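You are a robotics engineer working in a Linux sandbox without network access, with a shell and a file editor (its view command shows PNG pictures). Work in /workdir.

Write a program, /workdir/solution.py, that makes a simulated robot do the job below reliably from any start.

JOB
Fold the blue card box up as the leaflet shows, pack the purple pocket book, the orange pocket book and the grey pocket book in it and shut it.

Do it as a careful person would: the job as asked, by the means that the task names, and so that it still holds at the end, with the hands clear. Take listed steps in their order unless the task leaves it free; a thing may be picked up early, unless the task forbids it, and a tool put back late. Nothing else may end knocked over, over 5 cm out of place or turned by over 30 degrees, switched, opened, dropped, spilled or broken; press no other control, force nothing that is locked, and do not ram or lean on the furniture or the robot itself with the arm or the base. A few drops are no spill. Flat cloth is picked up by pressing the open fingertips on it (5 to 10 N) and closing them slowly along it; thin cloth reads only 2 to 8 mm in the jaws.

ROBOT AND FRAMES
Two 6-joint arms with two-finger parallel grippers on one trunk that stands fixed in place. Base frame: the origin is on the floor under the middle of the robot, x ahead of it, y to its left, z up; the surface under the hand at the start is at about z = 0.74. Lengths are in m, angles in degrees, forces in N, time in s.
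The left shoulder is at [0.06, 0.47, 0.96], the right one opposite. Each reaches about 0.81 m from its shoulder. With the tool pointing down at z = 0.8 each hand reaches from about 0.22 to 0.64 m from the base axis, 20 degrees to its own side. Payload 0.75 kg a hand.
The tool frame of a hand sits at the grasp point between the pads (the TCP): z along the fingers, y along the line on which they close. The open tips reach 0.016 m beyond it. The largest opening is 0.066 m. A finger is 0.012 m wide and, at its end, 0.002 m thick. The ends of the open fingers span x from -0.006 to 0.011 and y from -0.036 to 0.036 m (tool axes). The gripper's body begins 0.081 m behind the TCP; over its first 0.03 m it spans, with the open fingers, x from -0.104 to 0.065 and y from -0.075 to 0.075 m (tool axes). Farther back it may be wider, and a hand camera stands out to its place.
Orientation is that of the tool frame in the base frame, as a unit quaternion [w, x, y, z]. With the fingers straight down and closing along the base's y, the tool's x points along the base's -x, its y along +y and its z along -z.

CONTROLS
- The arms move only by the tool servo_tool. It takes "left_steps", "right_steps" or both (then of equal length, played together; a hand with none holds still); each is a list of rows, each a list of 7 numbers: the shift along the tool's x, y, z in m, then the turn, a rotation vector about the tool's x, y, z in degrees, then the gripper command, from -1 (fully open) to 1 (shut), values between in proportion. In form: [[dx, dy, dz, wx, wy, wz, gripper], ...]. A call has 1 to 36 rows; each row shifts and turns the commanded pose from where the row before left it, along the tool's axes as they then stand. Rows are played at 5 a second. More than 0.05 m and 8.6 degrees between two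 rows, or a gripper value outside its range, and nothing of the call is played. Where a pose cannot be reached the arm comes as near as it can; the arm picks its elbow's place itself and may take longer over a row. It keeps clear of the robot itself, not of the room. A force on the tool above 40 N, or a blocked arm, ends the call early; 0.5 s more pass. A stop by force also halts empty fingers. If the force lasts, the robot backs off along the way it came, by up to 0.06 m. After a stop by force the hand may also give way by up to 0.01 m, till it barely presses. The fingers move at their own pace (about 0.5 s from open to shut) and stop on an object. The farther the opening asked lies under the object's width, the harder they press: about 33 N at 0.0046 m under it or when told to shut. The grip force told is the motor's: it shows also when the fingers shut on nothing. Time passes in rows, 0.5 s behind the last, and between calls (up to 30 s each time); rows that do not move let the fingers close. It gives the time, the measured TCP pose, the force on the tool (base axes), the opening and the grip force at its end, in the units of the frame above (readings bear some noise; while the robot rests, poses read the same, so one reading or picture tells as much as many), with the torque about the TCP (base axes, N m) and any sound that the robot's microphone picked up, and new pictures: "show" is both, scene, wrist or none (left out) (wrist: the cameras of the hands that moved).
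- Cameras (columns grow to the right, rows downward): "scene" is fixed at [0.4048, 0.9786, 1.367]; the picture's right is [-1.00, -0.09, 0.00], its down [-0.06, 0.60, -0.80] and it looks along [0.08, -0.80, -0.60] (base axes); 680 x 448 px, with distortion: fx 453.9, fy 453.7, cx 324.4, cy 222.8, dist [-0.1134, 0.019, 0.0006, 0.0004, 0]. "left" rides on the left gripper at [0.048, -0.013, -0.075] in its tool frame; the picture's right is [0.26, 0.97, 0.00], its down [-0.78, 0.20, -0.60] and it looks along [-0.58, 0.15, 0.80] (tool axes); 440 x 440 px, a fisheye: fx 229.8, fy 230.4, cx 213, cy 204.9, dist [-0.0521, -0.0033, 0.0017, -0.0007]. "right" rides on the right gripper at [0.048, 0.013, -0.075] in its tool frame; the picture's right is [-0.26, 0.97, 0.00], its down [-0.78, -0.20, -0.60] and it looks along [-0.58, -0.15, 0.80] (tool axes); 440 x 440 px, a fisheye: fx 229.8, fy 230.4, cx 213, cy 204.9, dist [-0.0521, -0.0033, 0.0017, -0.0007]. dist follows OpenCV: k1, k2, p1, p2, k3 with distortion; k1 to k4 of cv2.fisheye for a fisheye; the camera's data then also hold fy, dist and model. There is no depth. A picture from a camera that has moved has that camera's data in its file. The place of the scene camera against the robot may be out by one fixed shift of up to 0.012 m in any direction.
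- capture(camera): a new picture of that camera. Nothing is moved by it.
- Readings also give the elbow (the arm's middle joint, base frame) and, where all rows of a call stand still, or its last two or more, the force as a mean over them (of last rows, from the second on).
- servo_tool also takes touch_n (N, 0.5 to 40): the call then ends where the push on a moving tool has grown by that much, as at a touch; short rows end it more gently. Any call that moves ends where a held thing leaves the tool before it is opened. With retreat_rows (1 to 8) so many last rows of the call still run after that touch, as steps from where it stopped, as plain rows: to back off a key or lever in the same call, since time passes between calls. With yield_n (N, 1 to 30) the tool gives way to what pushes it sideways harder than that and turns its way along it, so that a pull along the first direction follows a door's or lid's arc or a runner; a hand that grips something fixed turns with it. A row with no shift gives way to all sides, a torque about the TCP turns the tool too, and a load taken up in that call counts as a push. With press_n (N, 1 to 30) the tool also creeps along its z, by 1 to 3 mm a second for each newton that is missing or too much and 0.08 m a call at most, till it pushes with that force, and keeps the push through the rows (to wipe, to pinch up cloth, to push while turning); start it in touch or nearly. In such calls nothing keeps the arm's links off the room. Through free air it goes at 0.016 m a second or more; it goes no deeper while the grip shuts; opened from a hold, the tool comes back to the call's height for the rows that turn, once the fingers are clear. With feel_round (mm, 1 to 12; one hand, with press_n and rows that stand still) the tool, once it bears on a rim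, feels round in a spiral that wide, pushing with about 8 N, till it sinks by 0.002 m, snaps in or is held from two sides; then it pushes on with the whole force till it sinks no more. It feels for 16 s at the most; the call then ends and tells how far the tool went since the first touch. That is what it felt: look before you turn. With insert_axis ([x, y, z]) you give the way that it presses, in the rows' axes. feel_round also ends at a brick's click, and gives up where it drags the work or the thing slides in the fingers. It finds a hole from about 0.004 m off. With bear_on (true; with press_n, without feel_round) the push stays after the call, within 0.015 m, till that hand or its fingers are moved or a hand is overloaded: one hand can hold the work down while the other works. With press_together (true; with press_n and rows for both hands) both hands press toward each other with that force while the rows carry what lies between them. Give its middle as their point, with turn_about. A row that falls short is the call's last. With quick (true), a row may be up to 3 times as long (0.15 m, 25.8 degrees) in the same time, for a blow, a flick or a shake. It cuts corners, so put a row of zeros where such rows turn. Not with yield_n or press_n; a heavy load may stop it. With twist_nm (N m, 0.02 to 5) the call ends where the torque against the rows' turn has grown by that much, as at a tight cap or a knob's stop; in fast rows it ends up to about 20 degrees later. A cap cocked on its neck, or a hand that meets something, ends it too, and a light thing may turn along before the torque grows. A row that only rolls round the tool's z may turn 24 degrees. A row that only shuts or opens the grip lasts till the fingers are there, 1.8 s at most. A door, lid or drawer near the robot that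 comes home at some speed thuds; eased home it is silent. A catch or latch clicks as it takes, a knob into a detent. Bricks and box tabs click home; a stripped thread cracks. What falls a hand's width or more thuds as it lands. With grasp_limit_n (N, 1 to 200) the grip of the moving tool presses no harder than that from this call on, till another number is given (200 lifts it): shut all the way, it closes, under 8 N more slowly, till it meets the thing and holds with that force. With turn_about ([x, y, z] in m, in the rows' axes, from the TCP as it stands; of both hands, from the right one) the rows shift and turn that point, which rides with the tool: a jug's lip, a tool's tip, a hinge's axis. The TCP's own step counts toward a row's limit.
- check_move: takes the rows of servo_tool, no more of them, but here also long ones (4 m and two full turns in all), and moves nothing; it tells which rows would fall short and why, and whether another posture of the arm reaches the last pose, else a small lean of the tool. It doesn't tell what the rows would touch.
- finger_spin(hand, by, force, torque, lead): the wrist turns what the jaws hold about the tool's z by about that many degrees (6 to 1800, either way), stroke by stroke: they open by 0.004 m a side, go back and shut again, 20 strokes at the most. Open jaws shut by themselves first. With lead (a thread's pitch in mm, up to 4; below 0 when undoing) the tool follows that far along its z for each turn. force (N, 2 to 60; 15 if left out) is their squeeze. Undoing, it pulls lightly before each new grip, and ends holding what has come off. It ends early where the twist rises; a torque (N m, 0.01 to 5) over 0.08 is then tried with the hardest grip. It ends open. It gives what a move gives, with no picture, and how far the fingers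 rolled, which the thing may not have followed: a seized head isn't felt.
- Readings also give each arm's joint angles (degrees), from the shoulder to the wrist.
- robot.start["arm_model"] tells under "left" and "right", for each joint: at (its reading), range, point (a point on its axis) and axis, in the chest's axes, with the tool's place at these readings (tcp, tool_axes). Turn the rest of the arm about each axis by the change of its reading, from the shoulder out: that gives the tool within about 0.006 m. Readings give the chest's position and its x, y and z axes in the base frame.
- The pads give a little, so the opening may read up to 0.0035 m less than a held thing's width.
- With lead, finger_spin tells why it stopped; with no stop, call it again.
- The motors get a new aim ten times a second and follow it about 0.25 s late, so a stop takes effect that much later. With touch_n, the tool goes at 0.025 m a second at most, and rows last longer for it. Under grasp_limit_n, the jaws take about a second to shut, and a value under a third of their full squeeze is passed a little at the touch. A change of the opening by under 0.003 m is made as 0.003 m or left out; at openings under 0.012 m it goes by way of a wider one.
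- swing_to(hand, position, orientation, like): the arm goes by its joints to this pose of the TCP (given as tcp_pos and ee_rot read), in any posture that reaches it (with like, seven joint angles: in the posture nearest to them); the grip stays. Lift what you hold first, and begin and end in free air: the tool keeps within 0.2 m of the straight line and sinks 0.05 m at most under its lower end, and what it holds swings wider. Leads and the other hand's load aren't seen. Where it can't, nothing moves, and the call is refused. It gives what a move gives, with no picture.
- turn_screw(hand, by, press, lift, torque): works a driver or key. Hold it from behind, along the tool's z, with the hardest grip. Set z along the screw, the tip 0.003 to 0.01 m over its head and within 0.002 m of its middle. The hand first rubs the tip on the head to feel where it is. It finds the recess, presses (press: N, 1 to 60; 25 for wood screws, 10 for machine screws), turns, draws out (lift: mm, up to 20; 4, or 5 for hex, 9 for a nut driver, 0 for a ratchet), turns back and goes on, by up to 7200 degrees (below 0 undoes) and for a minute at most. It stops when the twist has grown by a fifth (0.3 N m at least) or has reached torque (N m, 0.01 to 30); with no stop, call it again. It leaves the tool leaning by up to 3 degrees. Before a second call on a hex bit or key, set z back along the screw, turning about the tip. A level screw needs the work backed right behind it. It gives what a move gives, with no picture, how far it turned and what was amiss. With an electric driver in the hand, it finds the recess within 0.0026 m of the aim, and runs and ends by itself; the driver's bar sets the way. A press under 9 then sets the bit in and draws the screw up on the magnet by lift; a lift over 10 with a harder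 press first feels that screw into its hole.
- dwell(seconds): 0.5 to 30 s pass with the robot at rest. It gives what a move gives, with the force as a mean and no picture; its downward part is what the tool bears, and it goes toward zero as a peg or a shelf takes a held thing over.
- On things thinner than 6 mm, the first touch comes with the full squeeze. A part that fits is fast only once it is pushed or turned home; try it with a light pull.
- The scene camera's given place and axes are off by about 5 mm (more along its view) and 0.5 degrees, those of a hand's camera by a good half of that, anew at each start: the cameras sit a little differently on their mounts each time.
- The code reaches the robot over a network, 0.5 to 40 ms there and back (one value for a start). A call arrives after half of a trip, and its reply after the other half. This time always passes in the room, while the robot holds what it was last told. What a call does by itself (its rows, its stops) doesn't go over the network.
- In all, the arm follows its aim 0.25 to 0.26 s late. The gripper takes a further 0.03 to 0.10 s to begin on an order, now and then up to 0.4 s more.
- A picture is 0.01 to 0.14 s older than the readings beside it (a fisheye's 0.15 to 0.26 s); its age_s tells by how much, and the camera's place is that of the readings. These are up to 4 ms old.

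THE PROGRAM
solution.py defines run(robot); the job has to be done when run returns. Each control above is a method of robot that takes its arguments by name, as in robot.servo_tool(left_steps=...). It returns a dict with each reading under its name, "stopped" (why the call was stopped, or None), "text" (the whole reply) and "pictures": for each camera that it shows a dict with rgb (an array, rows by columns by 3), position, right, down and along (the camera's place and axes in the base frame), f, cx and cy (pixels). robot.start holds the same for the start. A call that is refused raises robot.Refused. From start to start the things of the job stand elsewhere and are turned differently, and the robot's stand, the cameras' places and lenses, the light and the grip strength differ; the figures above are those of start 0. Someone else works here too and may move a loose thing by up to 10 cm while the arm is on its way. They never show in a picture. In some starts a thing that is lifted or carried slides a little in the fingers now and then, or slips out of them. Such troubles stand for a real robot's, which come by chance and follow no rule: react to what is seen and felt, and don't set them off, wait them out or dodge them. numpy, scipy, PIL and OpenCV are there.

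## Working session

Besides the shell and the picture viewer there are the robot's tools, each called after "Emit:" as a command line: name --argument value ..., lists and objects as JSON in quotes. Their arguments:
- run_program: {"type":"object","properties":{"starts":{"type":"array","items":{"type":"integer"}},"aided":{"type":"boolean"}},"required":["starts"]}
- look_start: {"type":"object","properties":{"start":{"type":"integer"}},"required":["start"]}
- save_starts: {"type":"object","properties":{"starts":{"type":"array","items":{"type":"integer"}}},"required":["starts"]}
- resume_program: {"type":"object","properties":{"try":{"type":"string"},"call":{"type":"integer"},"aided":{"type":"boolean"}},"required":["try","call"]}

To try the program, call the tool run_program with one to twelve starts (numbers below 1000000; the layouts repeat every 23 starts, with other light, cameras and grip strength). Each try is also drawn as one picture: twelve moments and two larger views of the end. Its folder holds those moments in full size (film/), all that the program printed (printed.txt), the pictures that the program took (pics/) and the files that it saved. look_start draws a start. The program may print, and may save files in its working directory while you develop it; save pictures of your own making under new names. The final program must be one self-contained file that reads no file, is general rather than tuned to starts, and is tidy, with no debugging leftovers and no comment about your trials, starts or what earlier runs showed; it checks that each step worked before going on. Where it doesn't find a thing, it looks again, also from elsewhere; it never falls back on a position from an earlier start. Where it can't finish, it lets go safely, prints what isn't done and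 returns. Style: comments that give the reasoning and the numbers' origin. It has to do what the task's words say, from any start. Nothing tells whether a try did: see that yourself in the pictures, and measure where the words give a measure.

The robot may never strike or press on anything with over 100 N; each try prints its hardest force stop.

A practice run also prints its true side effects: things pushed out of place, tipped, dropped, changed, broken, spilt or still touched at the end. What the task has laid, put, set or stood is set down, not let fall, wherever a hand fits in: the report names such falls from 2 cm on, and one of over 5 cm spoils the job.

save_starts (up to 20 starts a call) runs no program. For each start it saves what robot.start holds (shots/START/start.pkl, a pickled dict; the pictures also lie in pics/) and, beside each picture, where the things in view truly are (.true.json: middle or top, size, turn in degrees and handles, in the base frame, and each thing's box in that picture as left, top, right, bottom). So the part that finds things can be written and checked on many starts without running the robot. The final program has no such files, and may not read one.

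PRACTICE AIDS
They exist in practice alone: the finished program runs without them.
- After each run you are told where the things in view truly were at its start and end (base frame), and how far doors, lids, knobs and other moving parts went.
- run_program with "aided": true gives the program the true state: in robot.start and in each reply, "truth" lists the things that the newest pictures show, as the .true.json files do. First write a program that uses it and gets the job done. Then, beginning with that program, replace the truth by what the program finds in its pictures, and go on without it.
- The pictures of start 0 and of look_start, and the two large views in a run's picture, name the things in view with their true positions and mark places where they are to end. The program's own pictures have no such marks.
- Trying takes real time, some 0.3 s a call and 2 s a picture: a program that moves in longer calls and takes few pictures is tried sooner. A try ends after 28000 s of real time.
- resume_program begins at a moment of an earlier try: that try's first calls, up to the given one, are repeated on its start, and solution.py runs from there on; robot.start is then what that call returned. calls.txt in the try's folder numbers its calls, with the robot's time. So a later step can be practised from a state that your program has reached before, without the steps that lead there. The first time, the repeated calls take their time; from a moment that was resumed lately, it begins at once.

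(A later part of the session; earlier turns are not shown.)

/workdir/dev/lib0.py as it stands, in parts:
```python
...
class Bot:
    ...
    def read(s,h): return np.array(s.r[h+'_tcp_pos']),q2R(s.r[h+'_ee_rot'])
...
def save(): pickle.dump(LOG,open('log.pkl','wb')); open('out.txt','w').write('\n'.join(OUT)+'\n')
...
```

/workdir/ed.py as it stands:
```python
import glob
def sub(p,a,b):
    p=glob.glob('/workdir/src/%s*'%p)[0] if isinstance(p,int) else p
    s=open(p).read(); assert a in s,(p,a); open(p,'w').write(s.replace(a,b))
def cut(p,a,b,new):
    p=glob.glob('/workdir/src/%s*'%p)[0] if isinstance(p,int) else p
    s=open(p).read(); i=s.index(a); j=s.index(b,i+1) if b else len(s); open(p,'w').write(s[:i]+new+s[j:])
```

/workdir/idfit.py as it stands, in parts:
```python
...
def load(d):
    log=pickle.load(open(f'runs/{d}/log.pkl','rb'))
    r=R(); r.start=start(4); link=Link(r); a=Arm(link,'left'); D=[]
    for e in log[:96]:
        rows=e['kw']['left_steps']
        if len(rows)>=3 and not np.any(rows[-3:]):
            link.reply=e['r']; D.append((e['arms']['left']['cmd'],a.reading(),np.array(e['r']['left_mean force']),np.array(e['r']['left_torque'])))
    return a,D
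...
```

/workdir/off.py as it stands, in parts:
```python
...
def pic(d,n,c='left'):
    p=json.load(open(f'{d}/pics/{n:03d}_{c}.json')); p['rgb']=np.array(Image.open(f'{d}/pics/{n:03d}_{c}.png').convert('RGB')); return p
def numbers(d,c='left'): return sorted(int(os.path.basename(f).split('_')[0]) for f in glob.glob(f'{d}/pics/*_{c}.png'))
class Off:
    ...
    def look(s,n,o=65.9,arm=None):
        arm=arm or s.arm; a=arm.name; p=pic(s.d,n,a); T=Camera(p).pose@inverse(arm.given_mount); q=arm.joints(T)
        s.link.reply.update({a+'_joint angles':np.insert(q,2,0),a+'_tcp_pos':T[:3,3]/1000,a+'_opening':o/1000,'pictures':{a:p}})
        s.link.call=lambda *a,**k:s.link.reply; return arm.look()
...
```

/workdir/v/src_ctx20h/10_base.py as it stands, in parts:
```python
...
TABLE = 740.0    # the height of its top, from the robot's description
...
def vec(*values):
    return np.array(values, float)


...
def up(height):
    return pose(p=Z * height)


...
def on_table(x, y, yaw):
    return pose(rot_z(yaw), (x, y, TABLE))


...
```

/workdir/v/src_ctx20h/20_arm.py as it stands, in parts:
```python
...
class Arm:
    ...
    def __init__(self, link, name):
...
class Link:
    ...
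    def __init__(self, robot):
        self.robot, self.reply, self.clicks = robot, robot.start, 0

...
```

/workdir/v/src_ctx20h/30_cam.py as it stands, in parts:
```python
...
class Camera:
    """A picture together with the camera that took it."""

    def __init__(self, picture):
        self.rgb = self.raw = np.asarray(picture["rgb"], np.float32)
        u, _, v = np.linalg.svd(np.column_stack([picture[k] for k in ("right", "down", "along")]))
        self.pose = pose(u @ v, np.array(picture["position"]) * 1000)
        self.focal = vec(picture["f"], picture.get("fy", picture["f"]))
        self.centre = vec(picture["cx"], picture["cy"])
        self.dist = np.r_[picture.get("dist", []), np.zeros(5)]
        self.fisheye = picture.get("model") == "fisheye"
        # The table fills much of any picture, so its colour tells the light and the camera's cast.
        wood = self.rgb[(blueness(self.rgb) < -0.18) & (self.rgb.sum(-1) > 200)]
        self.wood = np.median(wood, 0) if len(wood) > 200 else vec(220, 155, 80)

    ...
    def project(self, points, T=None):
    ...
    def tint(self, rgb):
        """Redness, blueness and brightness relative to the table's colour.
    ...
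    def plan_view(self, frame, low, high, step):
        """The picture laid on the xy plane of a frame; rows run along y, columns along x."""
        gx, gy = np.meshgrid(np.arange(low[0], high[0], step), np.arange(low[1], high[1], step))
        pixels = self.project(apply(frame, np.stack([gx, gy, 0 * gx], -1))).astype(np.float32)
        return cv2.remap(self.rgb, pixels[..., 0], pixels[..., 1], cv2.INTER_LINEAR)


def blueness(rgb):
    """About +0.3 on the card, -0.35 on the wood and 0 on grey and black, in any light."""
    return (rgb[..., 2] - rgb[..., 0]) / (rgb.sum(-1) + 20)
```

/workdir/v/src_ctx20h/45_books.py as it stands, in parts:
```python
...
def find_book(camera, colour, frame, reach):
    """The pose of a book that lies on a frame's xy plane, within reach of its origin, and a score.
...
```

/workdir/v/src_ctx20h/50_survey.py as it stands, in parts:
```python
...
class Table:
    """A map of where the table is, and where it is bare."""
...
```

```bash
cd /workdir; cat > o7.py <<'E'
exec(open('off.py').read())
O=Off('runs/135_start218',on_table(353,349,-107)); ims=[]
for n in (90,92,95,49,114):
    c=O.look(n,65.9,O.right); b,s=find_book(c,'grey',on_table(430,-194,-90),30)
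    t=c.tint(c.plan_view(b@up(17),vec(-60,-70),vec(60,70),1)); v=c.plan_view(b@up(17),vec(-60,-70),vec(60,70),1)
    ring=np.ones((140,120),bool); ring[22:118,26:94]=0
    print(n,b[:2,3].round(),round(float(s),2),'wood',c.wood,'cover',np.median(v[40:100,40:80],(0,1)),np.median(t[40:100,40:80],(0,1)).round(2),'ring',np.median(t[ring],0).round(2))
E
python3 o7.py; grep -l "find_book" *.py | tr '\n' ' '; ls -la v/*.pkl; ls runs/*/log.pkl | wc -l; du -sh runs; df -h . | tail -n 1; grep -n "TINTS\|colour_masks\|\.tint(\|\.wood\|blueness" src/*.py | cut -c1-170
```

```text
8 12 2.543917239324464 [ 0.    0.05 -0.02 -0.53  0.81  3.1 ] [350.98 349.76] -106.4156523786174
8 0 4.043298865265688 [-0.    0.04 -0.12  0.7   0.21 -0.91] [350.9  352.04] -106.48916652157764
90 [ 422. -191.] 0.07 wood [140. 109.  62.] cover [130.64 169.22 189.5 ] [-0.21  0.72  0.44] ring [-0.24  0.31  0.68]
92 [ 424. -191.] 0.18 wood [118.  94.  58.] cover [153.44 197.9  224.24] [-0.22  0.65  0.72] ring [-0.25  0.25  0.8 ]
95 [ 423. -191.] 0.07 wood [133. 104.  59.] cover [120.77 156.8  178.2 ] [-0.22  0.72  0.41] ring [-0.24  0.3   0.67]
49 [ 423. -191.] 0.13 wood [112.  89.  52.] cover [171.72 221.47 250.22] [-0.24  0.68  0.89] ring [-0.28  0.34  0.86]
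114 [ 406. -223.] 0.07 wood [220. 155.  80.] cover [195.51 215.66 165.55] [-0.27  0.54  0.27] ring [-0.33  0.51  0.38]
e4.py mock.py o3.py o7.py solution.py t3.py t4.py -rw-r--r-- 1 agent agent 489913165 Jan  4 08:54 v/bd.pkl
-rw-r--r-- 1 agent agent     11745 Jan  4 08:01 v/fl.pkl
-rw-r--r-- 1 agent agent 111529182 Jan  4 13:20 v/tab_0.pkl
-rw-r--r-- 1 agent agent 111529182 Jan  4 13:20 v/tab_11.pkl
-rw-r--r-- 1 agent agent 111529182 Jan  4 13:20 v/tab_12.pkl
-rw-r--r-- 1 agent agent 111529182 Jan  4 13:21 v/tab_19.pkl
-rw-r--r-- 1 agent agent 111529182 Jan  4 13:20 v/tab_2.pkl
-rw-r--r-- 1 agent agent 111529182 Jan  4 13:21 v/tab_21.pkl
-rw-r--r-- 1 agent agent 111529182 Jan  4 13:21 v/tab_24.pkl
-rw-r--r-- 1 agent agent 111529182 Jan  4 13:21 v/tab_27.pkl
-rw-r--r-- 1 agent agent 111529182 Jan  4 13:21 v/tab_31.pkl
-rw-r--r-- 1 agent agent 111529182 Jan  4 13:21 v/tab_33.pkl
-rw-r--r-- 1 agent agent 111529182 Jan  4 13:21 v/tab_35.pkl
-rw-r--r-- 1 agent agent 111529182 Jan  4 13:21 v/tab_45.pkl
-rw-r--r-- 1 agent agent 125470212 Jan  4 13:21 v/tab_48.pkl
-rw-r--r-- 1 agent agent 139411242 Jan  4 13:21 v/tab_49.pkl
-rw-r--r-- 1 agent agent 116176192 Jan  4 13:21 v/tab_51.pkl
-rw-r--r-- 1 agent agent 125470212 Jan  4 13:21 v/tab_52.pkl
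-rw-r--r-- 1 agent agent 125470212 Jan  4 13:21 v/tab_53.pkl
-rw-r--r-- 1 agent agent 125470212 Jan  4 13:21 v/tab_55.pkl
-rw-r--r-- 1 agent agent 125470212 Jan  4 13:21 v/tab_57.pkl
-rw-r--r-- 1 agent agent 125470212 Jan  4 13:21 v/tab_59.pkl
-rw-r--r-- 1 agent agent 111529182 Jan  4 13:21 v/tab_60.pkl
-rw-r--r-- 1 agent agent 125470212 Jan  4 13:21 v/tab_61.pkl
-rw-r--r-- 1 agent agent 125470212 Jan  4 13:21 v/tab_62.pkl
-rw-r--r-- 1 agent agent 125470212 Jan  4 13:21 v/tab_63.pkl
-rw-r--r-- 1 agent agent 111529182 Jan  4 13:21 v/tab_64.pkl
-rw-r--r-- 1 agent agent 125470212 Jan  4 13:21 v/tab_65.pkl
-rw-r--r-- 1 agent agent 125470212 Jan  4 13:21 v/tab_66.pkl
-rw-r--r-- 1 agent agent 125470212 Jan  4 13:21 v/tab_67.pkl
-rw-r--r-- 1 agent agent 125470212 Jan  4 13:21 v/tab_68.pkl
-rw-r--r-- 1 agent agent 125470212 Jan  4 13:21 v/tab_69.pkl
-rw-r--r-- 1 agent agent 111529182 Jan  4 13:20 v/tab_8.pkl
-rw-r--r-- 1 agent agent 125470212 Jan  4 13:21 v/tab_80.pkl
-rw-r--r-- 1 agent agent 125470212 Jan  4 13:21 v/tab_83.pkl
-rw-r--r-- 1 agent agent   9415929 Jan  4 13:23 v/tables.pkl
-rw-r--r-- 1 agent agent   9439455 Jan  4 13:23 v/tables2.pkl
175
11G	runs
/dev/vda        252G   17G   65G  21% /
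src/30_cam.py:15:        wood = self.rgb[(blueness(self.rgb) < -0.18) & (self.rgb.sum(-1) > 200)]
src/30_cam.py:16:        self.wood = np.median(wood, 0) if len(wood) > 200 else vec(220, 155, 80)
src/30_cam.py:46:        """Redness, blueness and brightness relative to the table's colour.
src/30_cam.py:51:        redness = 8 * (b + (r - b) * (self.wood[1] - self.wood[2]) / (self.wood[0] - self.wood[2]) - g) / total
src/30_cam.py:52:        brightness = np.log(total / (self.wood.sum() + 20))
src/30_cam.py:53:        return np.stack([redness, 2 * (blueness(rgb) - blueness(self.wood)), brightness], -1)
src/30_cam.py:62:def blueness(rgb):
src/40_blank.py:37:    blue = blueness(camera.plan_view(on_table(0, 0, 0), low, high + 1, step))
src/40_blank.py:109:        if blueness(patch[:20]).min() < 0.05:
src/45_books.py:8:# Redness and blueness of each thing, as Camera.tint gives them in the hand cameras' pictures.
src/45_books.py:9:TINTS = {"wood": (0, 0), "card": (0, 1.02), "purple": (0.83, 0.56), "orange": (0.3, -0.12), "grey": (0, 0.49)}
src/45_books.py:12:def colour_masks(tint):
src/45_books.py:14:    distance = [np.linalg.norm(tint[..., :2] - t, axis=-1) for t in TINTS.values()]
src/45_books.py:15:    nearest = np.where((tint[..., 2] > -1.2) | (tint[..., 1] > 0.95), np.argmin(distance, 0), len(TINTS))
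src/45_books.py:16:    return {name: nearest == n for n, name in enumerate([*TINTS, "none"])}
src/45_books.py:67:    tint = camera.tint(view)
src/45_books.py:71:        red_to_green = (view[..., 0] + 5) / (view[..., 1] + 5) * camera.wood[1] / camera.wood[0]
src/45_books.py:75:        unlike = np.linalg.norm(tint[..., :2] - TINTS[colour], axis=-1) / np.linalg.norm(TINTS[colour])
src/45_books.py:82:    tint = camera.tint(view)
src/50_survey.py:37:        masks = colour_masks(camera.tint(view))
src/50_survey.py:106:    red = cv2.GaussianBlur(camera.rgb[..., 0] / camera.wood[0], (0, 0), 1.2)
src/50_survey.py:153:            tint = camera.tint(view)
src/50_survey.py:154:            masks, eye = colour_masks(tint), camera.pose[:3, 3]
src/50_survey.py:165:            warmth = (view[..., 0] - view[..., 2]) / (camera.wood[0] - camera.wood[2])
```

```bash
cd /workdir; sed -n 1,120p src/40_blank.py; sed -n 1,27p src/50_survey.py; sed -n 100,210p src/50_survey.py
```

```text
# --------------------------------------------------------------------------------- the flat blank

# The box frame has its origin on the table under the middle of the base, x along the base's long
# side and y towards the lid. The outline (right half) was measured in hand camera pictures.
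CARD = 3.0    # the card's thickness
HALF_OUTLINE = [(0, -165.3), (42, -165.3), (43, -168.2), (75, -168.2), (76, -165.3), (101, -165.3),
                (104.2, -119), (106.2, -112), (106.2, -64), (109.8, -64), (109.8, -120.7),
                (143.5, -120.7), (153, -100), (153, -61), (154.8, -61), (154.8, 61), (152.8, 61),
                (152.8, 95.3), (143.2, 116), (110, 116), (110, 64), (106.2, 64), (106.2, 112),
                (102.2, 112), (102.2, 117.5), (115, 122.4), (126.7, 134.7), (137.2, 151.8),
                (142, 164.5), (142, 207.8), (102.2, 222.8), (102.2, 230), (96.3, 230), (86.3, 269.1),
                (0, 269.1)]
OUTLINE = np.array(HALF_OUTLINE + [(-x, y) for x, y in HALF_OUTLINE[-2:0:-1]], float)
SLOTS = [np.array([(x, -60), (x, -55.3), (x + 36, -55.3), (x + 36, -60)]) for x in (41, -77)]


def edge_samples(polygon, spacing=3.0):
    """Points along the longer edges of an anticlockwise polygon, with their outward normals."""
    points, normals = [], []
    for a, b in zip(polygon, np.roll(polygon, -1, 0)):
        length = np.linalg.norm(b - a)
        if length >= 12:
            t = (b - a) / length
            for s in np.arange(3, length - 2.9, spacing):
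                points.append([*(a + t * s), CARD])
                normals.append([t[1], -t[0], 0])
    return np.array(points), np.array(normals)


BLANK_EDGE, BLANK_NORMAL = (np.vstack(part) for part in zip(*map(edge_samples, [OUTLINE] + SLOTS)))


def match_blank(camera, centre, reach, yaws):
    """The place of the flat blank that best explains a picture's blue and wood, and its score."""
    step, half = 5.0, 300.0
    low, high = centre - reach - half, centre + reach + half
    blue = blueness(camera.plan_view(on_table(0, 0, 0), low, high + 1, step))
    evidence = (blue > 0.12).astype(np.float32) - (blue < -0.15)
    size = int(2 * half / step) + 1
    best = (-np.inf, None)
    for yaw in yaws:
        mask = np.zeros((size, size), np.uint8)
        corners = (OUTLINE @ rot_z(yaw)[:2, :2].T + half) / step
        cv2.fillPoly(mask, [np.round(corners * 16).astype(np.int32)], 1, shift=4)
        template = 2.0 * mask - cv2.dilate(mask, np.ones((9, 9)))
        score = cv2.matchTemplate(evidence, template.astype(np.float32), cv2.TM_CCORR)
        row, column = np.unravel_index(np.argmax(score), score.shape)
        if score[row, column] / mask.sum() > best[0]:
            best = (score[row, column] / mask.sum(), on_table(*(low + half + step * vec(column, row)), yaw))
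    return best


def nudged(T, x):
    """A pose shifted by x[:3] and turned about its own origin by x[3:], both in outer axes."""
    return pose(rot(x[3:6]) @ T[:3, :3], T[:3, 3] + x[:3])


def card_edge(camera, points, normals, radius):
    """Search the picture across some edge points for the steepest step from blue card to wood.

    Returns their pixels, their normals in the picture, the step's offset and whether one is there."""
    pixels = camera.project(points)
    tangent = camera.project(points + np.cross(Z, normals)) - pixels
    normal = tangent[:, ::-1] * [1, -1] / (np.linalg.norm(tangent, axis=1)[:, None] + 1e-9)
    normal *= np.sign(((camera.project(points + normals) - pixels) * normal).sum(1))[:, None]
    s, index = np.arange(-radius - 2, radius + 2.01, 0.5), np.arange(len(points))
    line = pixels[:, None] + normal[:, None] * s[None, :, None]
    c = camera.sample(camera.rgb[..., 2] - camera.rgb[..., 0], line)
    b = camera.sample(camera.rgb.sum(-1) + 20, line) + 1e-3
    fall = c[:, 2:-6] - c[:, 6:-2]
    fits = (c[:, :-8] > 0.1 * b[:, :-8]) & (c[:, 8:] < -0.12 * b[:, 8:]) & (b[:, 8:] > 100)
    k = np.argmax(fall * fits * (1 - 0.3 * np.abs(s[4:-4]) / radius), 1)
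    found = fits[index, k] & (k > 0) & (k < fall.shape[1] - 1) & (fall[index, k] > 20)
    k = np.clip(k, 1, fall.shape[1] - 2)
    before, peak, after = fall[index, k - 1], fall[index, k], fall[index, k + 1]
    between = np.clip(0.5 * (before - after) / np.minimum(before - 2 * peak + after, -1e-6), -1, 1)
    return pixels, normal, s[4:-4][k] + 0.5 * between, found


def fit_blank(camera, place):
    """Fit the camera's pose in the box frame to the flat blank's outline.

    Returns the pose, its information matrix and the number of edge points that agree with it."""
    T = inverse(place) @ camera.pose
    for radius in (20, 12, 6, 4, 3, 3):
        pixels, normal, offset, found = card_edge(camera.placed(T), BLANK_EDGE, BLANK_NORMAL, radius)
        J = np.column_stack([((camera.project(BLANK_EDGE, nudged(T, d)) - pixels) * normal).sum(1) / 0.01
                             for d in 0.01 * np.eye(6)])
        damping = np.diag([0.003] * 3 + [0.02] * 3) * radius
        x = np.zeros(6)
        for n in range(8):
            weight = found / (1 + ((offset - J @ x) / max(0.4, 0.6 * radius / (2 + n))) ** 2)
            x = np.linalg.solve(J.T @ (J * weight[:, None]) + damping, J.T @ (weight * offset))
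        T = nudged(T, x)
    return T, J.T @ (J * weight[:, None]), int((found & (np.abs(offset - J @ x) < 0.7)).sum())


def tip_corners(opening):
    return np.array([TIP_CORNER * (1, side, 1) + (0, side * opening / 2, 0) for side in (-1, 1)])


def find_tips(camera, mount):
    """The topmost pixels of the two fingertips, where they stand against the blue card."""
    blurred = cv2.GaussianBlur(camera.raw, (0, 0), 0.8)
    found = []
    for corner in tip_corners(camera.opening):
        x0, y0 = (camera.project(corner, mount) - (25, 35)).astype(int)
        patch = cv2.resize(blurred[y0:y0 + 70, x0:x0 + 50], None, fx=4, fy=4, interpolation=cv2.INTER_CUBIC)
        if blueness(patch[:20]).min() < 0.05:
            continue
        contrast = patch[..., 2] - patch[..., 0]
        finger = contrast < (np.percentile(contrast[:40], 50) + np.percentile(contrast, 2)) / 2
        _, labels = cv2.connectedComponents(finger.astype(np.uint8))
        touching = labels[-1][labels[-1] > 0]
        if len(touching):
            rows, columns = np.nonzero(labels == np.bincount(touching).argmax())
            top = vec(columns[rows <= rows.min() + 1].mean(), rows.min())
            if 8 < top[0] < 192 and top[1] > 20:
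                found.append((corner, (top + 0.5) / 4 - 0.5 + (x0, y0)))
    return found
# ----------------------------------------------------------------------- the box as it is folded

# Points along the rim of each panel's inner face, and points 1 mm farther along the rim.
RIMS = {name: np.array([points, points + np.cross(Z, normals)])
        for name, panel in PANELS.items() for points, normals in [edge_samples(np.array(panel[3]), 4.0)]}


def faces(box, eye, move):
    """For each panel, what takes its inner face to the face turned to the eye; cut edges are not blue."""
    frames = {name: move @ box.frame(name) for name in PANELS}
    return {name: T if apply(inverse(T), eye)[2] > 0 else T @ up(-CARD) for name, T in frames.items()}


def cast(points, eye):
    """Where points appear on the table's plane, z = 0, when seen from `eye`."""
    return eye + (points - eye) * (eye[2] / np.maximum(eye[2] - points[..., 2:], 0.2 * eye[2]))


def silhouette(box, eye, low, size, step, move=np.eye(4)):
    """The box's outline on the table's plane as a mask."""
    mask = np.zeros((size, size), np.uint8)
    for name, T in faces(box, eye, move).items():
        cells = (cast(apply(T, [(x, y, CARD) for x, y in PANELS[name][3]]), eye)[:, :2] - low) / step
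        cv2.fillConvexPoly(mask, cv2.convexHull(np.round(cells * 16).astype(np.int32)), 1, shift=4)
    return mask


    return Box(box.place @ move, angles), int((found & (np.abs(offset - J @ change) < 1)).sum())


def find_cut_edge(camera, box, name, angles):
    """The angle of a panel that stands over other card, where only its upper cut edge shows: a thin
    brown line on the blue. None if there is no such line."""
    red = cv2.GaussianBlur(camera.rgb[..., 0] / camera.wood[0], (0, 0), 1.2)
    lines = cv2.morphologyEx(red, cv2.MORPH_TOPHAT, np.ones((9, 9)))

    def strength(angle):
        points = apply(box.folded({name: angle}).frame(name), RIMS[name][0] - Z * CARD / 2)
        points = points[points[:, 2] > 0.8 * points[:, 2].max()]
        return np.sqrt(camera.sample(lines, camera.project(apply(box.place, points)))).mean()

    best = max(angles, key=strength)
    return best if strength(best) > 0.19 else None


# ------------------------------------------------------------------------------------- the table

def hull(points):
    return cv2.convexHull(np.asarray(points, np.float32)[:, :2].copy())


def inside(polygon, point):
    """How far a point lies inside a polygon."""
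    return cv2.pointPolygonTest(polygon, (float(point[0]), float(point[1])), True)


def find_top(cells, evidence):
    """The table's top as a polygon. Its front and left edges, the only ones within reach, are the
    right angle that takes in the most evidence of wood."""
    best = (-np.inf, None)
    for turn in np.arange(-25, 25.1, 0.5):
        outwards = rot_z(turn)[:2, :2] * (-1, 1)
        sums, fronts, lefts = np.histogram2d(*(cells @ outwards).T, 400, weights=evidence)
        taken = sums.cumsum(0).cumsum(1)
        i, j = np.unravel_index(np.argmax(taken), taken.shape)
        if taken[i, j] > best[0]:
            corners = [(fronts[i + 1] - a, lefts[j + 1] - b) for a in (0, 1000) for b in (0, 1500)]
            best = (taken[i, j], hull(corners @ outwards.T))
    return best[1]


class Table:
    """A map of where the table is, and where it is bare."""
    STEP, LOW, HIGH = 3.0, vec(100, -700), vec(900, 900)

    def __init__(self, cameras, blank, books):
        bare = seen = evidence = 0
        cells = np.stack(np.meshgrid(*(np.arange(a, b, self.STEP) for a, b in zip(self.LOW, self.HIGH))), -1)
        for camera in cameras:
            view = camera.plan_view(on_table(0, 0, 0), self.LOW, self.HIGH, self.STEP)
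            tint = camera.tint(view)
            masks, eye = colour_masks(tint), camera.pose[:3, 3]
            steep = np.linalg.norm(cells - eye[:2], axis=-1) < 1.3 * (eye[2] - TABLE)
            # Dark planks look orange. Wooden things differ from the table only in being lighter or darker.
            shade = np.clip(tint[..., 2] * 80 + 128, 0, 255).astype(np.uint8)
            odd = ~(masks["wood"] | masks["orange"]) | (cv2.absdiff(shade, cv2.medianBlur(shade, 21)) > 16)
            # Seams and knots in the wood are too thin to fill much of a 15 mm square.
            odd = cv2.blur(odd.astype(np.float32), (5, 5)) > 0.35
            valid = steep & (cv2.dilate(masks["none"].astype(np.uint8), np.ones((5, 5))) == 0)
            bare, seen = bare + (valid & ~odd), seen + valid
            # The floor is wooden too, but has at most half of the table's excess of red over blue.
            # The blank tells nothing either way, since it may hang over the edge.
            warmth = (view[..., 0] - view[..., 2]) / (camera.wood[0] - camera.wood[2])
            evidence = evidence + (valid & ~masks["card"]) * np.clip(warmth - 0.6, -0.2, 0.2)
        self.top = find_top(cells[seen > 0], evidence[seen > 0] / seen[seen > 0])
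        _, things, sizes, _ = cv2.connectedComponentsWithStats((bare <= 0.5 * seen).astype(np.uint8))
        # Specks of under 30 cells are half the size of the smallest block.
        self.lay_out((things == 0) | (sizes[things, cv2.CC_STAT_AREA] < 30), blank, books)

    def lay_out(self, free, blank, books):
        """Mark where the table is `free` but for the job's own things, and the `air` over which the box may hang."""
        self.free, air = free.astype(np.uint8), np.ones(free.shape, np.uint8)
        outline = apply(blank, np.c_[OUTLINE, np.zeros(len(OUTLINE))])
        for thing in [outline] + [apply(book, BOOK_CORNERS) for book in books]:
            self.paint(self.free, thing, 1, 21)
        self.paint(air, self.top, 0, 0)
        self.free[air > 0] = 0
        # The edge is blurred by a centimetre in the map, and must not pass for a thing on the table.
        self.air = cv2.dilate(air, np.ones((11, 11)))

    def paint(self, image, points, value, margin):
        polygon = ((hull(points) - self.LOW) / self.STEP).astype(np.int32)
        cv2.fillConvexPoly(image, polygon, value)
        cv2.polylines(image, [polygon], True, value, int(2 * margin / self.STEP) + 1)

    def rooms(self, free, things=()):
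        """A function that tells how far the nearest of some points is from each obstacle: from each
        of the things, and from each patch that is not `free`."""
        free = free.copy()
        for corners in things:
            self.paint(free, corners, 0, 0)
        outside, nearest = cv2.distanceTransformWithLabels(free, cv2.DIST_L2, 5)
        distance = np.clip(outside - cv2.distanceTransform(1 - free, cv2.DIST_L2, 5), -99, 99)
        obstacles = nearest.max() + 1

        def rooms_at(points):
            columns, rows = np.round((points[:, :2] - self.LOW) / self.STEP).astype(int).T
            cells, least = np.ravel_multi_index((rows, columns), free.shape, "clip"), np.full(obstacles, 99.0)
            np.minimum.at(least, nearest.flat[cells], distance.flat[cells].astype(float))
            return least * self.STEP
        return rooms_at

    def room(self, free, things=()):
        """The same for the nearest obstacle alone."""
        rooms = self.rooms(free, things)
        return lambda points: rooms(points).min()
```

```bash
cd /workdir; cat > w1.py <<'E'
exec(open('off.py').read())
dirs={}
for d in sorted(glob.glob('runs/*_start*')):
    if len(glob.glob(d+'/pics/*_right.png'))>10: dirs[int(d.split('start')[-1])]=d
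G=np.array([(x,y,TABLE) for x in range(260,720,10) for y in range(-600,420,10)])
def geo(c):
    p=c.project(G).round().astype(int); p=p[((p>=0)&(p<440)).all(1)]; s=c.rgb[p[:,1],p[:,0]]
    w=s[(blueness(s)<0)&(s.sum(1)>200)]; k=s[(blueness(s)>blueness(np.median(w,0))+0.3)&(s.sum(1)>200)&(blueness(s)>0.08)]
    return np.median(w,0),(np.median(k,0) if len(k)>250 else None)
rows=[]
for i,d in dirs.items():
    for h in ('left','right'):
        ns=numbers(d,h); R_=[]
        for n in ns[1::3]:
            c=Camera(pic(d,n,h)); w,k=geo(c); R_.append((blueness(w),blueness(c.wood),np.log(w.sum()/c.wood.sum()),np.nan if k is None else c.tint(k)[1],np.nan if k is None else 2*(blueness(k)-blueness(w))))
        R_=np.array(R_); rows.append((i,h,np.median(R_[:,0]),R_[:,0].max(),np.abs(R_[:,0]-R_[:,1]).max(),R_[:,2].max(),np.nanmedian(R_[:,3]),np.nanmedian(R_[:,4]),d))
pickle.dump(rows,open('v/w1.pkl','wb')); rows.sort(key=lambda r:-r[2]); print(len(rows))
for r in rows[:14]+rows[len(rows)//2:][:2]+rows[-3:]: print('%d %s wood med %.2f max %.2f  err %.2f bright %.2f card now %.2f geo %.2f'%r[:8])
E
time python3 w1.py 2>&1 | tail -n 22
```

```text
numpy/_core/_methods.py:136: RuntimeWarning: invalid value encountered in divide
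  ret = um.true_divide(
334
167 left wood med -0.23 max -0.19  err 0.08 bright 0.37 card now 0.90 geo 0.80
174 left wood med -0.24 max -0.23  err 0.05 bright 0.34 card now 0.96 geo 0.91
173 right wood med -0.24 max -0.23  err 0.01 bright 0.06 card now 0.99 geo 0.99
167 right wood med -0.24 max -0.21  err 0.04 bright 0.07 card now 0.89 geo 0.85
170 right wood med -0.25 max -0.24  err 0.03 bright 0.04 card now 0.93 geo 0.89
175 left wood med -0.25 max -0.20  err 0.07 bright 0.22 card now 0.93 geo 0.83
170 left wood med -0.26 max -0.22  err 0.05 bright 0.16 card now 0.94 geo 0.90
173 left wood med -0.26 max -0.24  err 0.03 bright 0.18 card now 0.98 geo 0.95
164 left wood med -0.26 max -0.09  err 0.16 bright 0.20 card now 0.99 geo 0.98
161 left wood med -0.26 max -0.24  err 0.05 bright 0.25 card now 0.93 geo 0.89
145 right wood med -0.26 max -0.25  err 0.01 bright 0.10 card now 0.99 geo 0.98
179 right wood med -0.26 max -0.24  err 0.03 bright 0.04 card now 0.92 geo 0.88
176 right wood med -0.26 max -0.26  err 0.01 bright 0.03 card now 0.97 geo 0.97
139 left wood med -0.27 max -0.24  err 0.01 bright 0.13 card now 0.98 geo 0.98
129 left wood med -0.29 max -0.27  err 0.02 bright 0.16 card now 1.05 geo 1.05
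52 left wood med -0.29 max -0.14  err 0.13 bright 0.30 card now 1.01 geo 0.99
184 left wood med -0.35 max -0.33  err 0.03 bright 0.19 card now 1.01 geo 1.02
184 right wood med -0.35 max -0.34  err 0.02 bright 0.04 card now 1.03 geo 1.02
194 left wood med -0.36 max -0.30  err 0.07 bright 0.23 card now 1.05 geo 1.04
real	1m29.612s
user	1m12.393s
sys	0m1.160s
```

```bash
cd /workdir; python3 - <<'E'
import pickle,numpy as np
rows=pickle.load(open('v/w1.pkl','rb')); print(sum(np.isnan(r[2]) for r in rows),[r[:2] for r in rows if np.isnan(r[2])])
rows=sorted([r for r in rows if not np.isnan(r[2])],key=lambda r:-r[2])
for r in rows[:22]+rows[len(rows)//2:][:1]+rows[-3:]: print('%d %s wood med %.2f max %.2f  err %.2f bright %.2f card now %.2f geo %.2f'%r[:8],r[8][5:8])
print(sorted((round(float(r[7]),2),r[0],r[1][0]) for r in rows if not np.isnan(r[7]))[:14])
E
```

```text
1 [(166, 'left')]
218 right wood med -0.09 max -0.07  err 0.24 bright 0.82 card now 1.04 geo 0.82 135
218 left wood med -0.21 max -0.17  err 0.08 bright 0.32 card now 0.92 geo 0.83 135
167 left wood med -0.23 max -0.19  err 0.08 bright 0.37 card now 0.90 geo 0.80 125
215 right wood med -0.23 max -0.17  err 0.07 bright 0.10 card now 0.88 geo 0.80 135
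72 left wood med -0.23 max -0.14  err 0.12 bright 0.19 card now 0.93 geo 0.86 096
49 left wood med -0.24 max -0.14  err 0.08 bright 0.31 card now 0.89 geo 0.82 093
92 right wood med -0.24 max -0.22  err 0.01 bright 0.00 card now 0.93 geo 0.93 099
174 left wood med -0.24 max -0.23  err 0.05 bright 0.34 card now 0.96 geo 0.91 126
211 left wood med -0.24 max -0.20  err 0.04 bright 0.17 card now 0.97 geo 0.94 135
49 right wood med -0.24 max -0.22  err 0.07 bright 0.06 card now 0.85 geo 0.82 093
120 left wood med -0.24 max -0.21  err 0.06 bright 0.32 card now 0.92 geo 0.86 103
173 right wood med -0.24 max -0.23  err 0.01 bright 0.06 card now 0.99 geo 0.99 126
167 right wood med -0.24 max -0.21  err 0.04 bright 0.07 card now 0.89 geo 0.85 125
170 right wood med -0.25 max -0.24  err 0.03 bright 0.04 card now 0.93 geo 0.89 125
175 left wood med -0.25 max -0.20  err 0.07 bright 0.22 card now 0.93 geo 0.83 126
92 left wood med -0.25 max -0.24  err 0.01 bright 0.05 card now 0.97 geo 0.96 099
51 left wood med -0.25 max -0.23  err 0.04 bright 0.28 card now 0.96 geo 0.95 091
192 left wood med -0.25 max -0.23  err 0.02 bright 0.05 card now 0.97 geo 0.97 129
21 left wood med -0.25 max -0.24  err 0.03 bright 0.34 card now 0.99 geo 0.96 086
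88 right wood med -0.25 max -0.24  err 0.02 bright 0.02 card now 0.94 geo 0.92 096
215 left wood med -0.25 max -0.22  err 0.04 bright 0.20 card now 0.91 geo 0.87 135
57 right wood med -0.26 max -0.25  err 0.01 bright 0.05 card now 0.90 geo 0.89 093
165 right wood med -0.29 max -0.26  err 0.04 bright 0.03 card now 1.02 geo 1.00 125
184 left wood med -0.35 max -0.33  err 0.03 bright 0.19 card now 1.01 geo 1.02 126
184 right wood med -0.35 max -0.34  err 0.02 bright 0.04 card now 1.03 geo 1.02 126
194 left wood med -0.36 max -0.30  err 0.07 bright 0.23 card now 1.05 geo 1.04 129
[(0.8, 167, 'l'), (0.8, 215, 'r'), (0.82, 49, 'l'), (0.82, 49, 'r'), (0.82, 218, 'r'), (0.83, 175, 'l'), (0.83, 218, 'l'), (0.85, 167, 'r'), (0.85, 175, 'r'), (0.86, 72, 'l'), (0.86, 120, 'l'), (0.87, 120, 'r'), (0.87, 209, 'l'), (0.87, 213, 'l')]
```

Emit:
save_starts --starts '[1000,1001,1002,1003,1004,1005,1006,1007,1008,1009,1010,1011,1012,1013,1014,1015,1016,1017,1018,1019]'

```text
shots/1000: start.pkl, pics/000_scene.true.json, pics/000_right.true.json, pics/000_left.true.json
shots/1001: start.pkl, pics/000_scene.true.json, pics/000_right.true.json, pics/000_left.true.json
shots/1002: start.pkl, pics/000_scene.true.json, pics/000_right.true.json, pics/000_left.true.json
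shots/1003: start.pkl, pics/000_scene.true.json, pics/000_right.true.json, pics/000_left.true.json
shots/1004: start.pkl, pics/000_scene.true.json, pics/000_right.true.json, pics/000_left.true.json
shots/1005: start.pkl, pics/000_scene.true.json, pics/000_right.true.json, pics/000_left.true.json
shots/1006: start.pkl, pics/000_scene.true.json, pics/000_right.true.json, pics/000_left.true.json
shots/1007: start.pkl, pics/000_scene.true.json, pics/000_right.true.json, pics/000_left.true.json
shots/1008: start.pkl, pics/000_scene.true.json, pics/000_right.true.json, pics/000_left.true.json
shots/1009: start.pkl, pics/000_scene.true.json, pics/000_right.true.json, pics/000_left.true.json
shots/1010: start.pkl, pics/000_scene.true.json, pics/000_right.true.json, pics/000_left.true.json
shots/1011: start.pkl, pics/000_scene.true.json, pics/000_right.true.json, pics/000_left.true.json
shots/1012: start.pkl, pics/000_scene.true.json, pics/000_right.true.json, pics/000_left.true.json
shots/1013: start.pkl, pics/000_scene.true.json, pics/000_right.true.json, pics/000_left.true.json
shots/1014: start.pkl, pics/000_scene.true.json, pics/000_right.true.json, pics/000_left.true.json
shots/1015: start.pkl, pics/000_scene.true.json, pics/000_right.true.json, pics/000_left.true.json
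shots/1016: start.pkl, pics/000_scene.true.json, pics/000_right.true.json, pics/000_left.true.json
shots/1017: start.pkl, pics/000_scene.true.json, pics/000_right.true.json, pics/000_left.true.json
shots/1018: start.pkl, pics/000_scene.true.json, pics/000_right.true.json, pics/000_left.true.json
shots/1019: start.pkl, pics/000_scene.true.json, pics/000_right.true.json, pics/000_left.true.json
```

```bash
cd /workdir; grep -n "Camera(\|\.raw\|given_mount" src/*.py mock.py | cut -c1-190; grep -n "def look" -A22 src/20_arm.py; sed -n '/^class Arm/,/def take_stock/p' src/20_arm.py; cat > w2.py <<'E'
exec(open('off.py').read())
rows=[r for r in pickle.load(open('v/w1.pkl','rb')) if not np.isnan(r[2])]
def est(p):
    view=Camera(p).plan_view(on_table(0,0,0),(280,-500),(700,400),10); blue=blueness(view[view.sum(-1)>200]); return np.median(blue[blue<0.1]),(blue<0.1).sum()
out=[(r[0],r[1],r[2],*est(pic(r[8],0,r[1]))) for r in rows]
for h in ('left','right'):
    a=np.array([o[2:] for o in out if o[1]==h]); d=a[:,1]-a[:,0]; print(h,'diff',d.min().round(3),np.median(d).round(3),d.max().round(3),'n',a[:,2].min())
print([(o[0],o[1][0],round(float(o[2]),2),round(float(o[3]),2)) for o in sorted(out,key=lambda o:-o[3])[:14]])
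s=sorted((round(float(est(pic(r[8],0,'scene'))[0]),2),r[0]) for r in rows if r[1]=='right'); print('scene',s[:2],s[-6:])
print(sorted((round(float(est(pic('shots/%d'%i,0,h))[0]),2),i,h) for i in range(1000,1020) for h in ('left','right','scene'))[-6:])
E
python3 w2.py
```

```text
src/20_arm.py:71:        self.given_mount = inverse(self.forward(self.reading())) @ Camera(picture).pose
src/20_arm.py:72:        self.mount = self.given_mount
src/20_arm.py:333:        camera = Camera(reply["pictures"][self.name])
src/20_arm.py:338:        camera.rgb = camera.raw.copy()
src/30_cam.py:7:        self.rgb = self.raw = np.asarray(picture["rgb"], np.float32)
src/40_blank.py:104:    blurred = cv2.GaussianBlur(camera.raw, (0, 0), 0.8)
src/40_blank.py:134:        mount = pose(arm.given_mount[:3, :3] @ rot(x[9:12]), arm.given_mount[:3, 3] + x[6:9])
src/60_bench.py:72:            overviews = [Camera(self.link.call("capture", camera="scene")["pictures"]["scene"])]
329:    def look(self):
330-        """A picture from the hand's camera, placed where the calibration puts it."""
331-        # The picture is up to 0.26 s old, so the arm first comes fully to rest.
332-        reply = self.link.call("servo_tool", show="wrist", **{self.name + "_steps": [[0.0] * 6 + [self.grip()]]})
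333-        camera = Camera(reply["pictures"][self.name])
334-        camera.joints = self.reading()
335-        camera.opening = reply[self.name + "_opening"] * 1000
336-        camera.pose = self.pose() @ self.mount
337-        # In strong light the fingers look brown, so they are blacked out.
338-        camera.rgb = camera.raw.copy()
339-        for side in (-1, 1):
340-            pixels = camera.project(finger(side, camera.opening, 3), self.mount)
341-            cv2.fillConvexPoly(camera.rgb, cv2.convexHull(pixels.astype(np.int32)), (0, 0, 0))
342-        return camera
343-
344-
345-class Link:
346-    """The robot's calls, keeping the latest readings and counting the clicks that are heard."""
347-
348-    def __init__(self, robot):
349-        self.robot, self.reply, self.clicks = robot, robot.start, 0
350-
351-    def call(self, control, **arguments):
class Arm:
    """One arm: its kinematics, the errors of its readings, and moves that allow for friction."""

    def __init__(self, link, name):
        self.link, self.name = link, name
        self.sign = 1 if name == "right" else -1
        self.shoulder = vec(60, -470 * self.sign, 960)
        self.offsets = np.zeros(6)      # true joint angles minus their readings
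        self.bias = np.zeros((2, 6))    # lag not yet in the model, moving down and moving up
        self.opening = link.reply[name + "_opening"] * 1000
        self.take_stock()
        picture = link.robot.start["pictures"][name]
        self.given_mount = inverse(self.forward(self.reading())) @ Camera(picture).pose
        self.mount = self.given_mount

    def take_stock(self):
left diff -0.02 -0.001 0.073 n 340.0
right diff -0.015 0.003 0.065 n 1631.0
[(218, 'r', -0.09, -0.06), (49, 'l', -0.24, -0.16), (49, 'r', -0.24, -0.18), (120, 'l', -0.24, -0.18), (88, 'r', -0.25, -0.19), (167, 'r', -0.24, -0.2), (215, 'r', -0.23, -0.21), (176, 'r', -0.26, -0.21), (173, 'r', -0.24, -0.22), (72, 'l', -0.23, -0.22), (215, 'l', -0.25, -0.22), (175, 'r', -0.27, -0.22), (174, 'r', -0.29, -0.22), (57, 'r', -0.26, -0.22)]
scene [(-0.35, 95), (-0.34, 90)] [(-0.19, 49), (-0.18, 175), (-0.18, 218), (-0.17, 120), (-0.17, 211), (-0.15, 167)]
[(-0.26, 1019, 'left'), (-0.25, 1009, 'scene'), (-0.24, 1015, 'scene'), (-0.22, 1009, 'left'), (-0.22, 1009, 'right'), (-0.22, 1015, 'left')]
```

```bash
cd /workdir; PYTHONPATH=. python3 - <<'E'
from ed import *
sub(30,'''    def __init__(self, picture):
        self.rgb = self.raw = np.asarray(picture["rgb"], np.float32)
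''','''    def __init__(self, picture, gains=1):
        self.rgb = self.raw = np.multiply(picture["rgb"], gains).astype(np.float32)
''')
sub(30,'''    return (rgb[..., 2] - rgb[..., 0]) / (rgb.sum(-1) + 20)
''','''    return (rgb[..., 2] - rgb[..., 0]) / (rgb.sum(-1) + 20)


def white_balance(picture):
    """Gains for red, green and blue that warm a camera whose cast is so cool that the wood would pass for grey."""
    view = Camera(picture).plan_view(on_table(0, 0, 0), (280, -500), (700, 400), 10)
    wood = blueness(view[(view.sum(-1) > 200) & (blueness(view) < 0.1)])
    # The tests for wood need a blueness of -0.2 or less. Each percent of these gains takes 0.0067 off it.
    excess = max(0, np.median(wood) + 0.2) if len(wood) > 100 else 0
    return np.exp(1.5 * excess * vec(1, 0, -1))
''')
sub(20,'''        self.mount = self.given_mount

''','''        self.mount, self.gains = self.given_mount, white_balance(picture)

''')
sub(20,'Camera(reply["pictures"][self.name])','Camera(reply["pictures"][self.name], self.gains)')
E
cat L.py; cat >> o7.py <<'E'
print(O.arm.gains,O.right.gains)
for col,pl,ns in (('purple',(349,1,-69),(49,53,92)),('orange',(529,73,-164),(53,92))):
    for n in ns:
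        c=O.look(n,65.9,O.right); b,s=find_book(c,col,on_table(*pl),60); print(col,n,b[:2,3].round(),round(float(s),2))
cams=[O.look(n,50 if k<8 else 65.9,a) for a in (O.arm,O.right) for k,n in enumerate(numbers(O.d,a.name)[1:13])]
books=[on_table(349,1,-69+90),on_table(529,73,-164+90),on_table(424,-194,0)]
t=Table(cams,on_table(351,350,-106.5),[]); print(t.top.reshape(-1,2).round())
T=pickle.load(open('v/tables2.pkl','rb')); td,_,_=next(v for k,v in T.items() if k%23==218%23); print(td['top'].reshape(-1,2).round())
f=lambda m:cv2.resize(np.dstack([m*255]*3).astype(np.uint8),(220,440))
Image.fromarray(np.hstack([f(t.free),f(td['free'])]+[np.clip(O.look(n,65.9,O.right).rgb*0.82,0,255).astype(np.uint8) for n in (29,53,90)])).save('v/a.png')
E
python3 o7.py
```

```text
import glob
exec(''.join(open(f).read() for f in sorted(glob.glob('/workdir/src/*.py')))+open('/workdir/dev/harness.py').read())
import json
def last(): return sorted(glob.glob('/workdir/runs/*'))[-1]
def truth0(i):
    T={}
    for c in ['scene','left','right']:
        for t in json.load(open(f'/workdir/shots/{i}/pics/000_{c}.true.json'))['things']: T[t['name'].replace('blue card box','').strip() or 'box']=t
    return T
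def start(i): return pickle.load(open(f'/workdir/shots/{i}/start.pkl','rb'))
class R: pass
def cams(d,lo=0):
    "all hand pictures of a run, placed as the program had them"
    i=int(d.split('start')[-1]); LOG=pickle.load(open(d+'/log.pkl','rb')); out=[]
    link=R(); link.reply={}
    for e in LOG:
        link.reply={**link.reply,**e['r']}
        for name in ('left','right'):
            if name in e['r'].get('pictures',{}) and e['n']>lo and e['control']=='servo_tool':
                arm=Arm.__new__(Arm); arm.__dict__.update(e['arms'][name]['all']); arm.link=link
                link.call=lambda *a,**k:e['r']; c=arm.look(); c.n=e['n']; c.name=name; c.truth=tru(link); out.append(c)
    return out
def sheet(ims,cols,f='v/a.png',scale=1):
    h=max(i.shape[0] for i in ims); w=max(i.shape[1] for i in ims); rows=(len(ims)+cols-1)//cols
    S=np.zeros((h*rows,w*cols,3),np.uint8)
    for n,i in enumerate(ims): S[n//cols*h:n//cols*h+i.shape[0],n%cols*w:n%cols*w+i.shape[1]]=np.clip(i,0,255)
    cv2.imwrite(f,cv2.resize(S[...,::-1],None,fx=scale,fy=scale,interpolation=cv2.INTER_AREA))
8 12 2.543917239324464 [ 0.    0.05 -0.02 -0.53  0.81  3.1 ] [350.98 349.76] -106.4156523786174
8 1 0.8224720311688776 [-0.   -0.02 -0.02  0.71  0.29 -0.84] [350.11 350.49] -106.59845727737242
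90 [ 424. -193.] 0.77 wood [281.4 225.  134.5] cover [161.07 169.13 153.65] [-0.16  0.43 -0.27] ring [0.02 0.02 0.02]
92 [ 423. -193.] 0.63 wood [277.7  221.   132.88] cover [188.8  197.54 181.59] [-0.16  0.42 -0.1 ] ring [0.01 0.02 0.02]
95 [ 424. -193.] 0.77 wood [265.36 212.   126.39] cover [149.34 157.   144.52] [-0.16  0.43 -0.28] ring [0.02 0.02 0.01]
49 [ 423. -193.] 0.61 wood [251.78 199.   115.86] cover [211.9  221.43 202.73] [-0.16  0.44  0.11] ring [-0.06  0.11  0.11]
114 [ 423. -194.] 0.42 wood [277.7  224.   133.69] cover [237.07 247.28 206.21] [-0.24  0.35  0.08] ring [-0.06  0.07  0.06]
[1. 1. 1.] [1.23 1.   0.81]
purple 49 [348.   1.] 0.96
purple 53 [348.   4.] 0.6
purple 92 [348.   3.] 0.87
orange 53 [529.  74.] 0.46
orange 92 [519. 103.] 0.17
[[1316. -879.]
 [1172.  615.]
 [ 177.  519.]
 [ 321. -974.]]
[[1316. -880.]
 [1172.  613.]
 [ 177.  517.]
 [ 321. -976.]]
```

View /workdir/v/a.png

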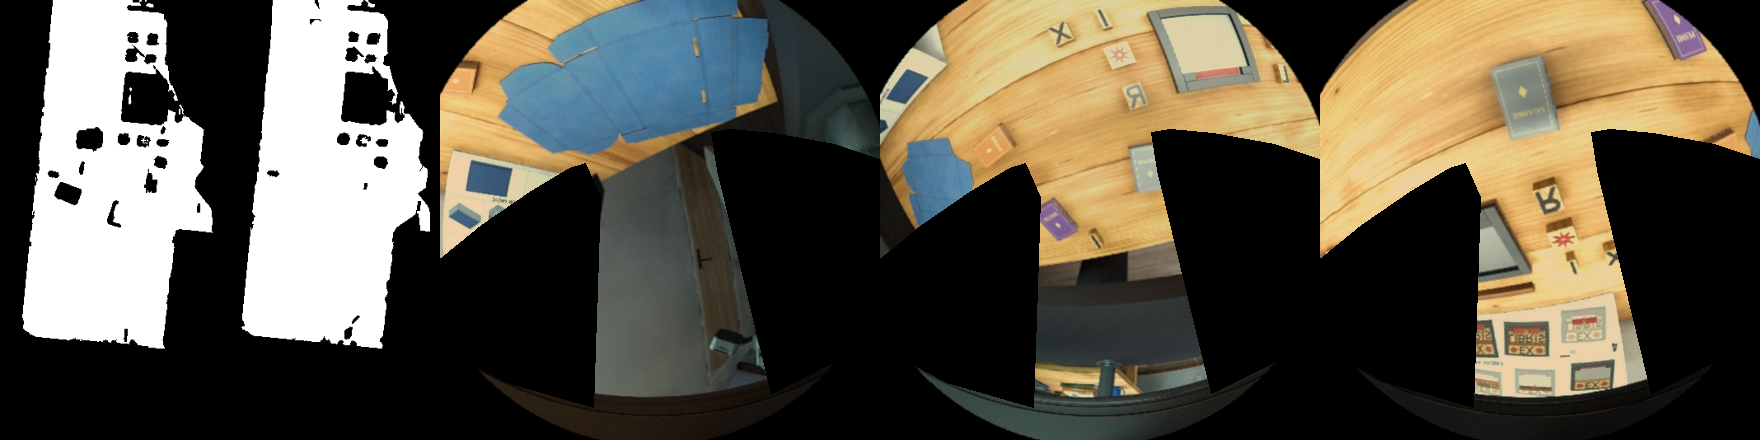

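```bash
cd /workdir; cat >> w2.py <<'E'
card={(r[0],r[1]):r[2]+r[7]/2 for r in rows if not np.isnan(r[7])}; st={(o[0],o[1]):o[3] for o in out}
v=np.array(list(card.values())); print('card',np.percentile(v,[0,1,5,50,95,99,100]).round(3),v.std().round(3))
d=np.array([card[k]-card[(k[0],'right')] for k in card if k[1]=='left' and (k[0],'right') in card]); print('l-r',np.percentile(d,[0,2,16,50,84,98,100]).round(3))
print([(k[0],k[1][0],round(float(card[k]),2),round(float(st[k]),2)) for k in sorted(card,key=card.get)[:10]])
print([(k[0],k[1][0],round(float(card[k]),2),round(float(st[k]),2)) for k in sorted(card,key=st.get)[:10]])
print([(k[0],k[1][0],round(float(card[k]),2),round(float(st[k]),2)) for k in sorted(card,key=card.get)[-6:]])
view=Camera(pic('runs/135_start218',0,'right')).plan_view(on_table(0,0,0),(280,-500),(700,400),10); print(np.median(view[(view.sum(-1)>200)&(blueness(view)<0.1)],0))
E
python3 w2.py | tail -n 6
```

```text
card [0.13 0.15 0.16 0.2  0.23 0.24 0.32] 0.021
l-r [-0.12 -0.03 -0.01  0.    0.02  0.04  0.06]
[(186, 'r', 0.13, -0.3), (184, 'r', 0.15, -0.36), (174, 'r', 0.15, -0.22), (132, 'l', 0.16, -0.27), (209, 'l', 0.16, -0.29), (175, 'r', 0.16, -0.22), (131, 'r', 0.16, -0.3), (4, 'r', 0.16, -0.26), (206, 'l', 0.16, -0.33), (132, 'r', 0.16, -0.29)]
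[(184, 'r', 0.15, -0.36), (90, 'l', 0.18, -0.35), (113, 'r', 0.19, -0.35), (184, 'l', 0.16, -0.35), (127, 'r', 0.17, -0.34), (194, 'r', 0.18, -0.34), (90, 'r', 0.17, -0.34), (95, 'r', 0.19, -0.34), (194, 'l', 0.16, -0.34), (148, 'l', 0.17, -0.33)]
[(73, 'l', 0.24, -0.27), (2, 'l', 0.24, -0.28), (73, 'r', 0.24, -0.27), (204, 'l', 0.25, -0.27), (173, 'r', 0.25, -0.22), (218, 'r', 0.32, -0.06)]
[226.38 234.61 184.53]
```

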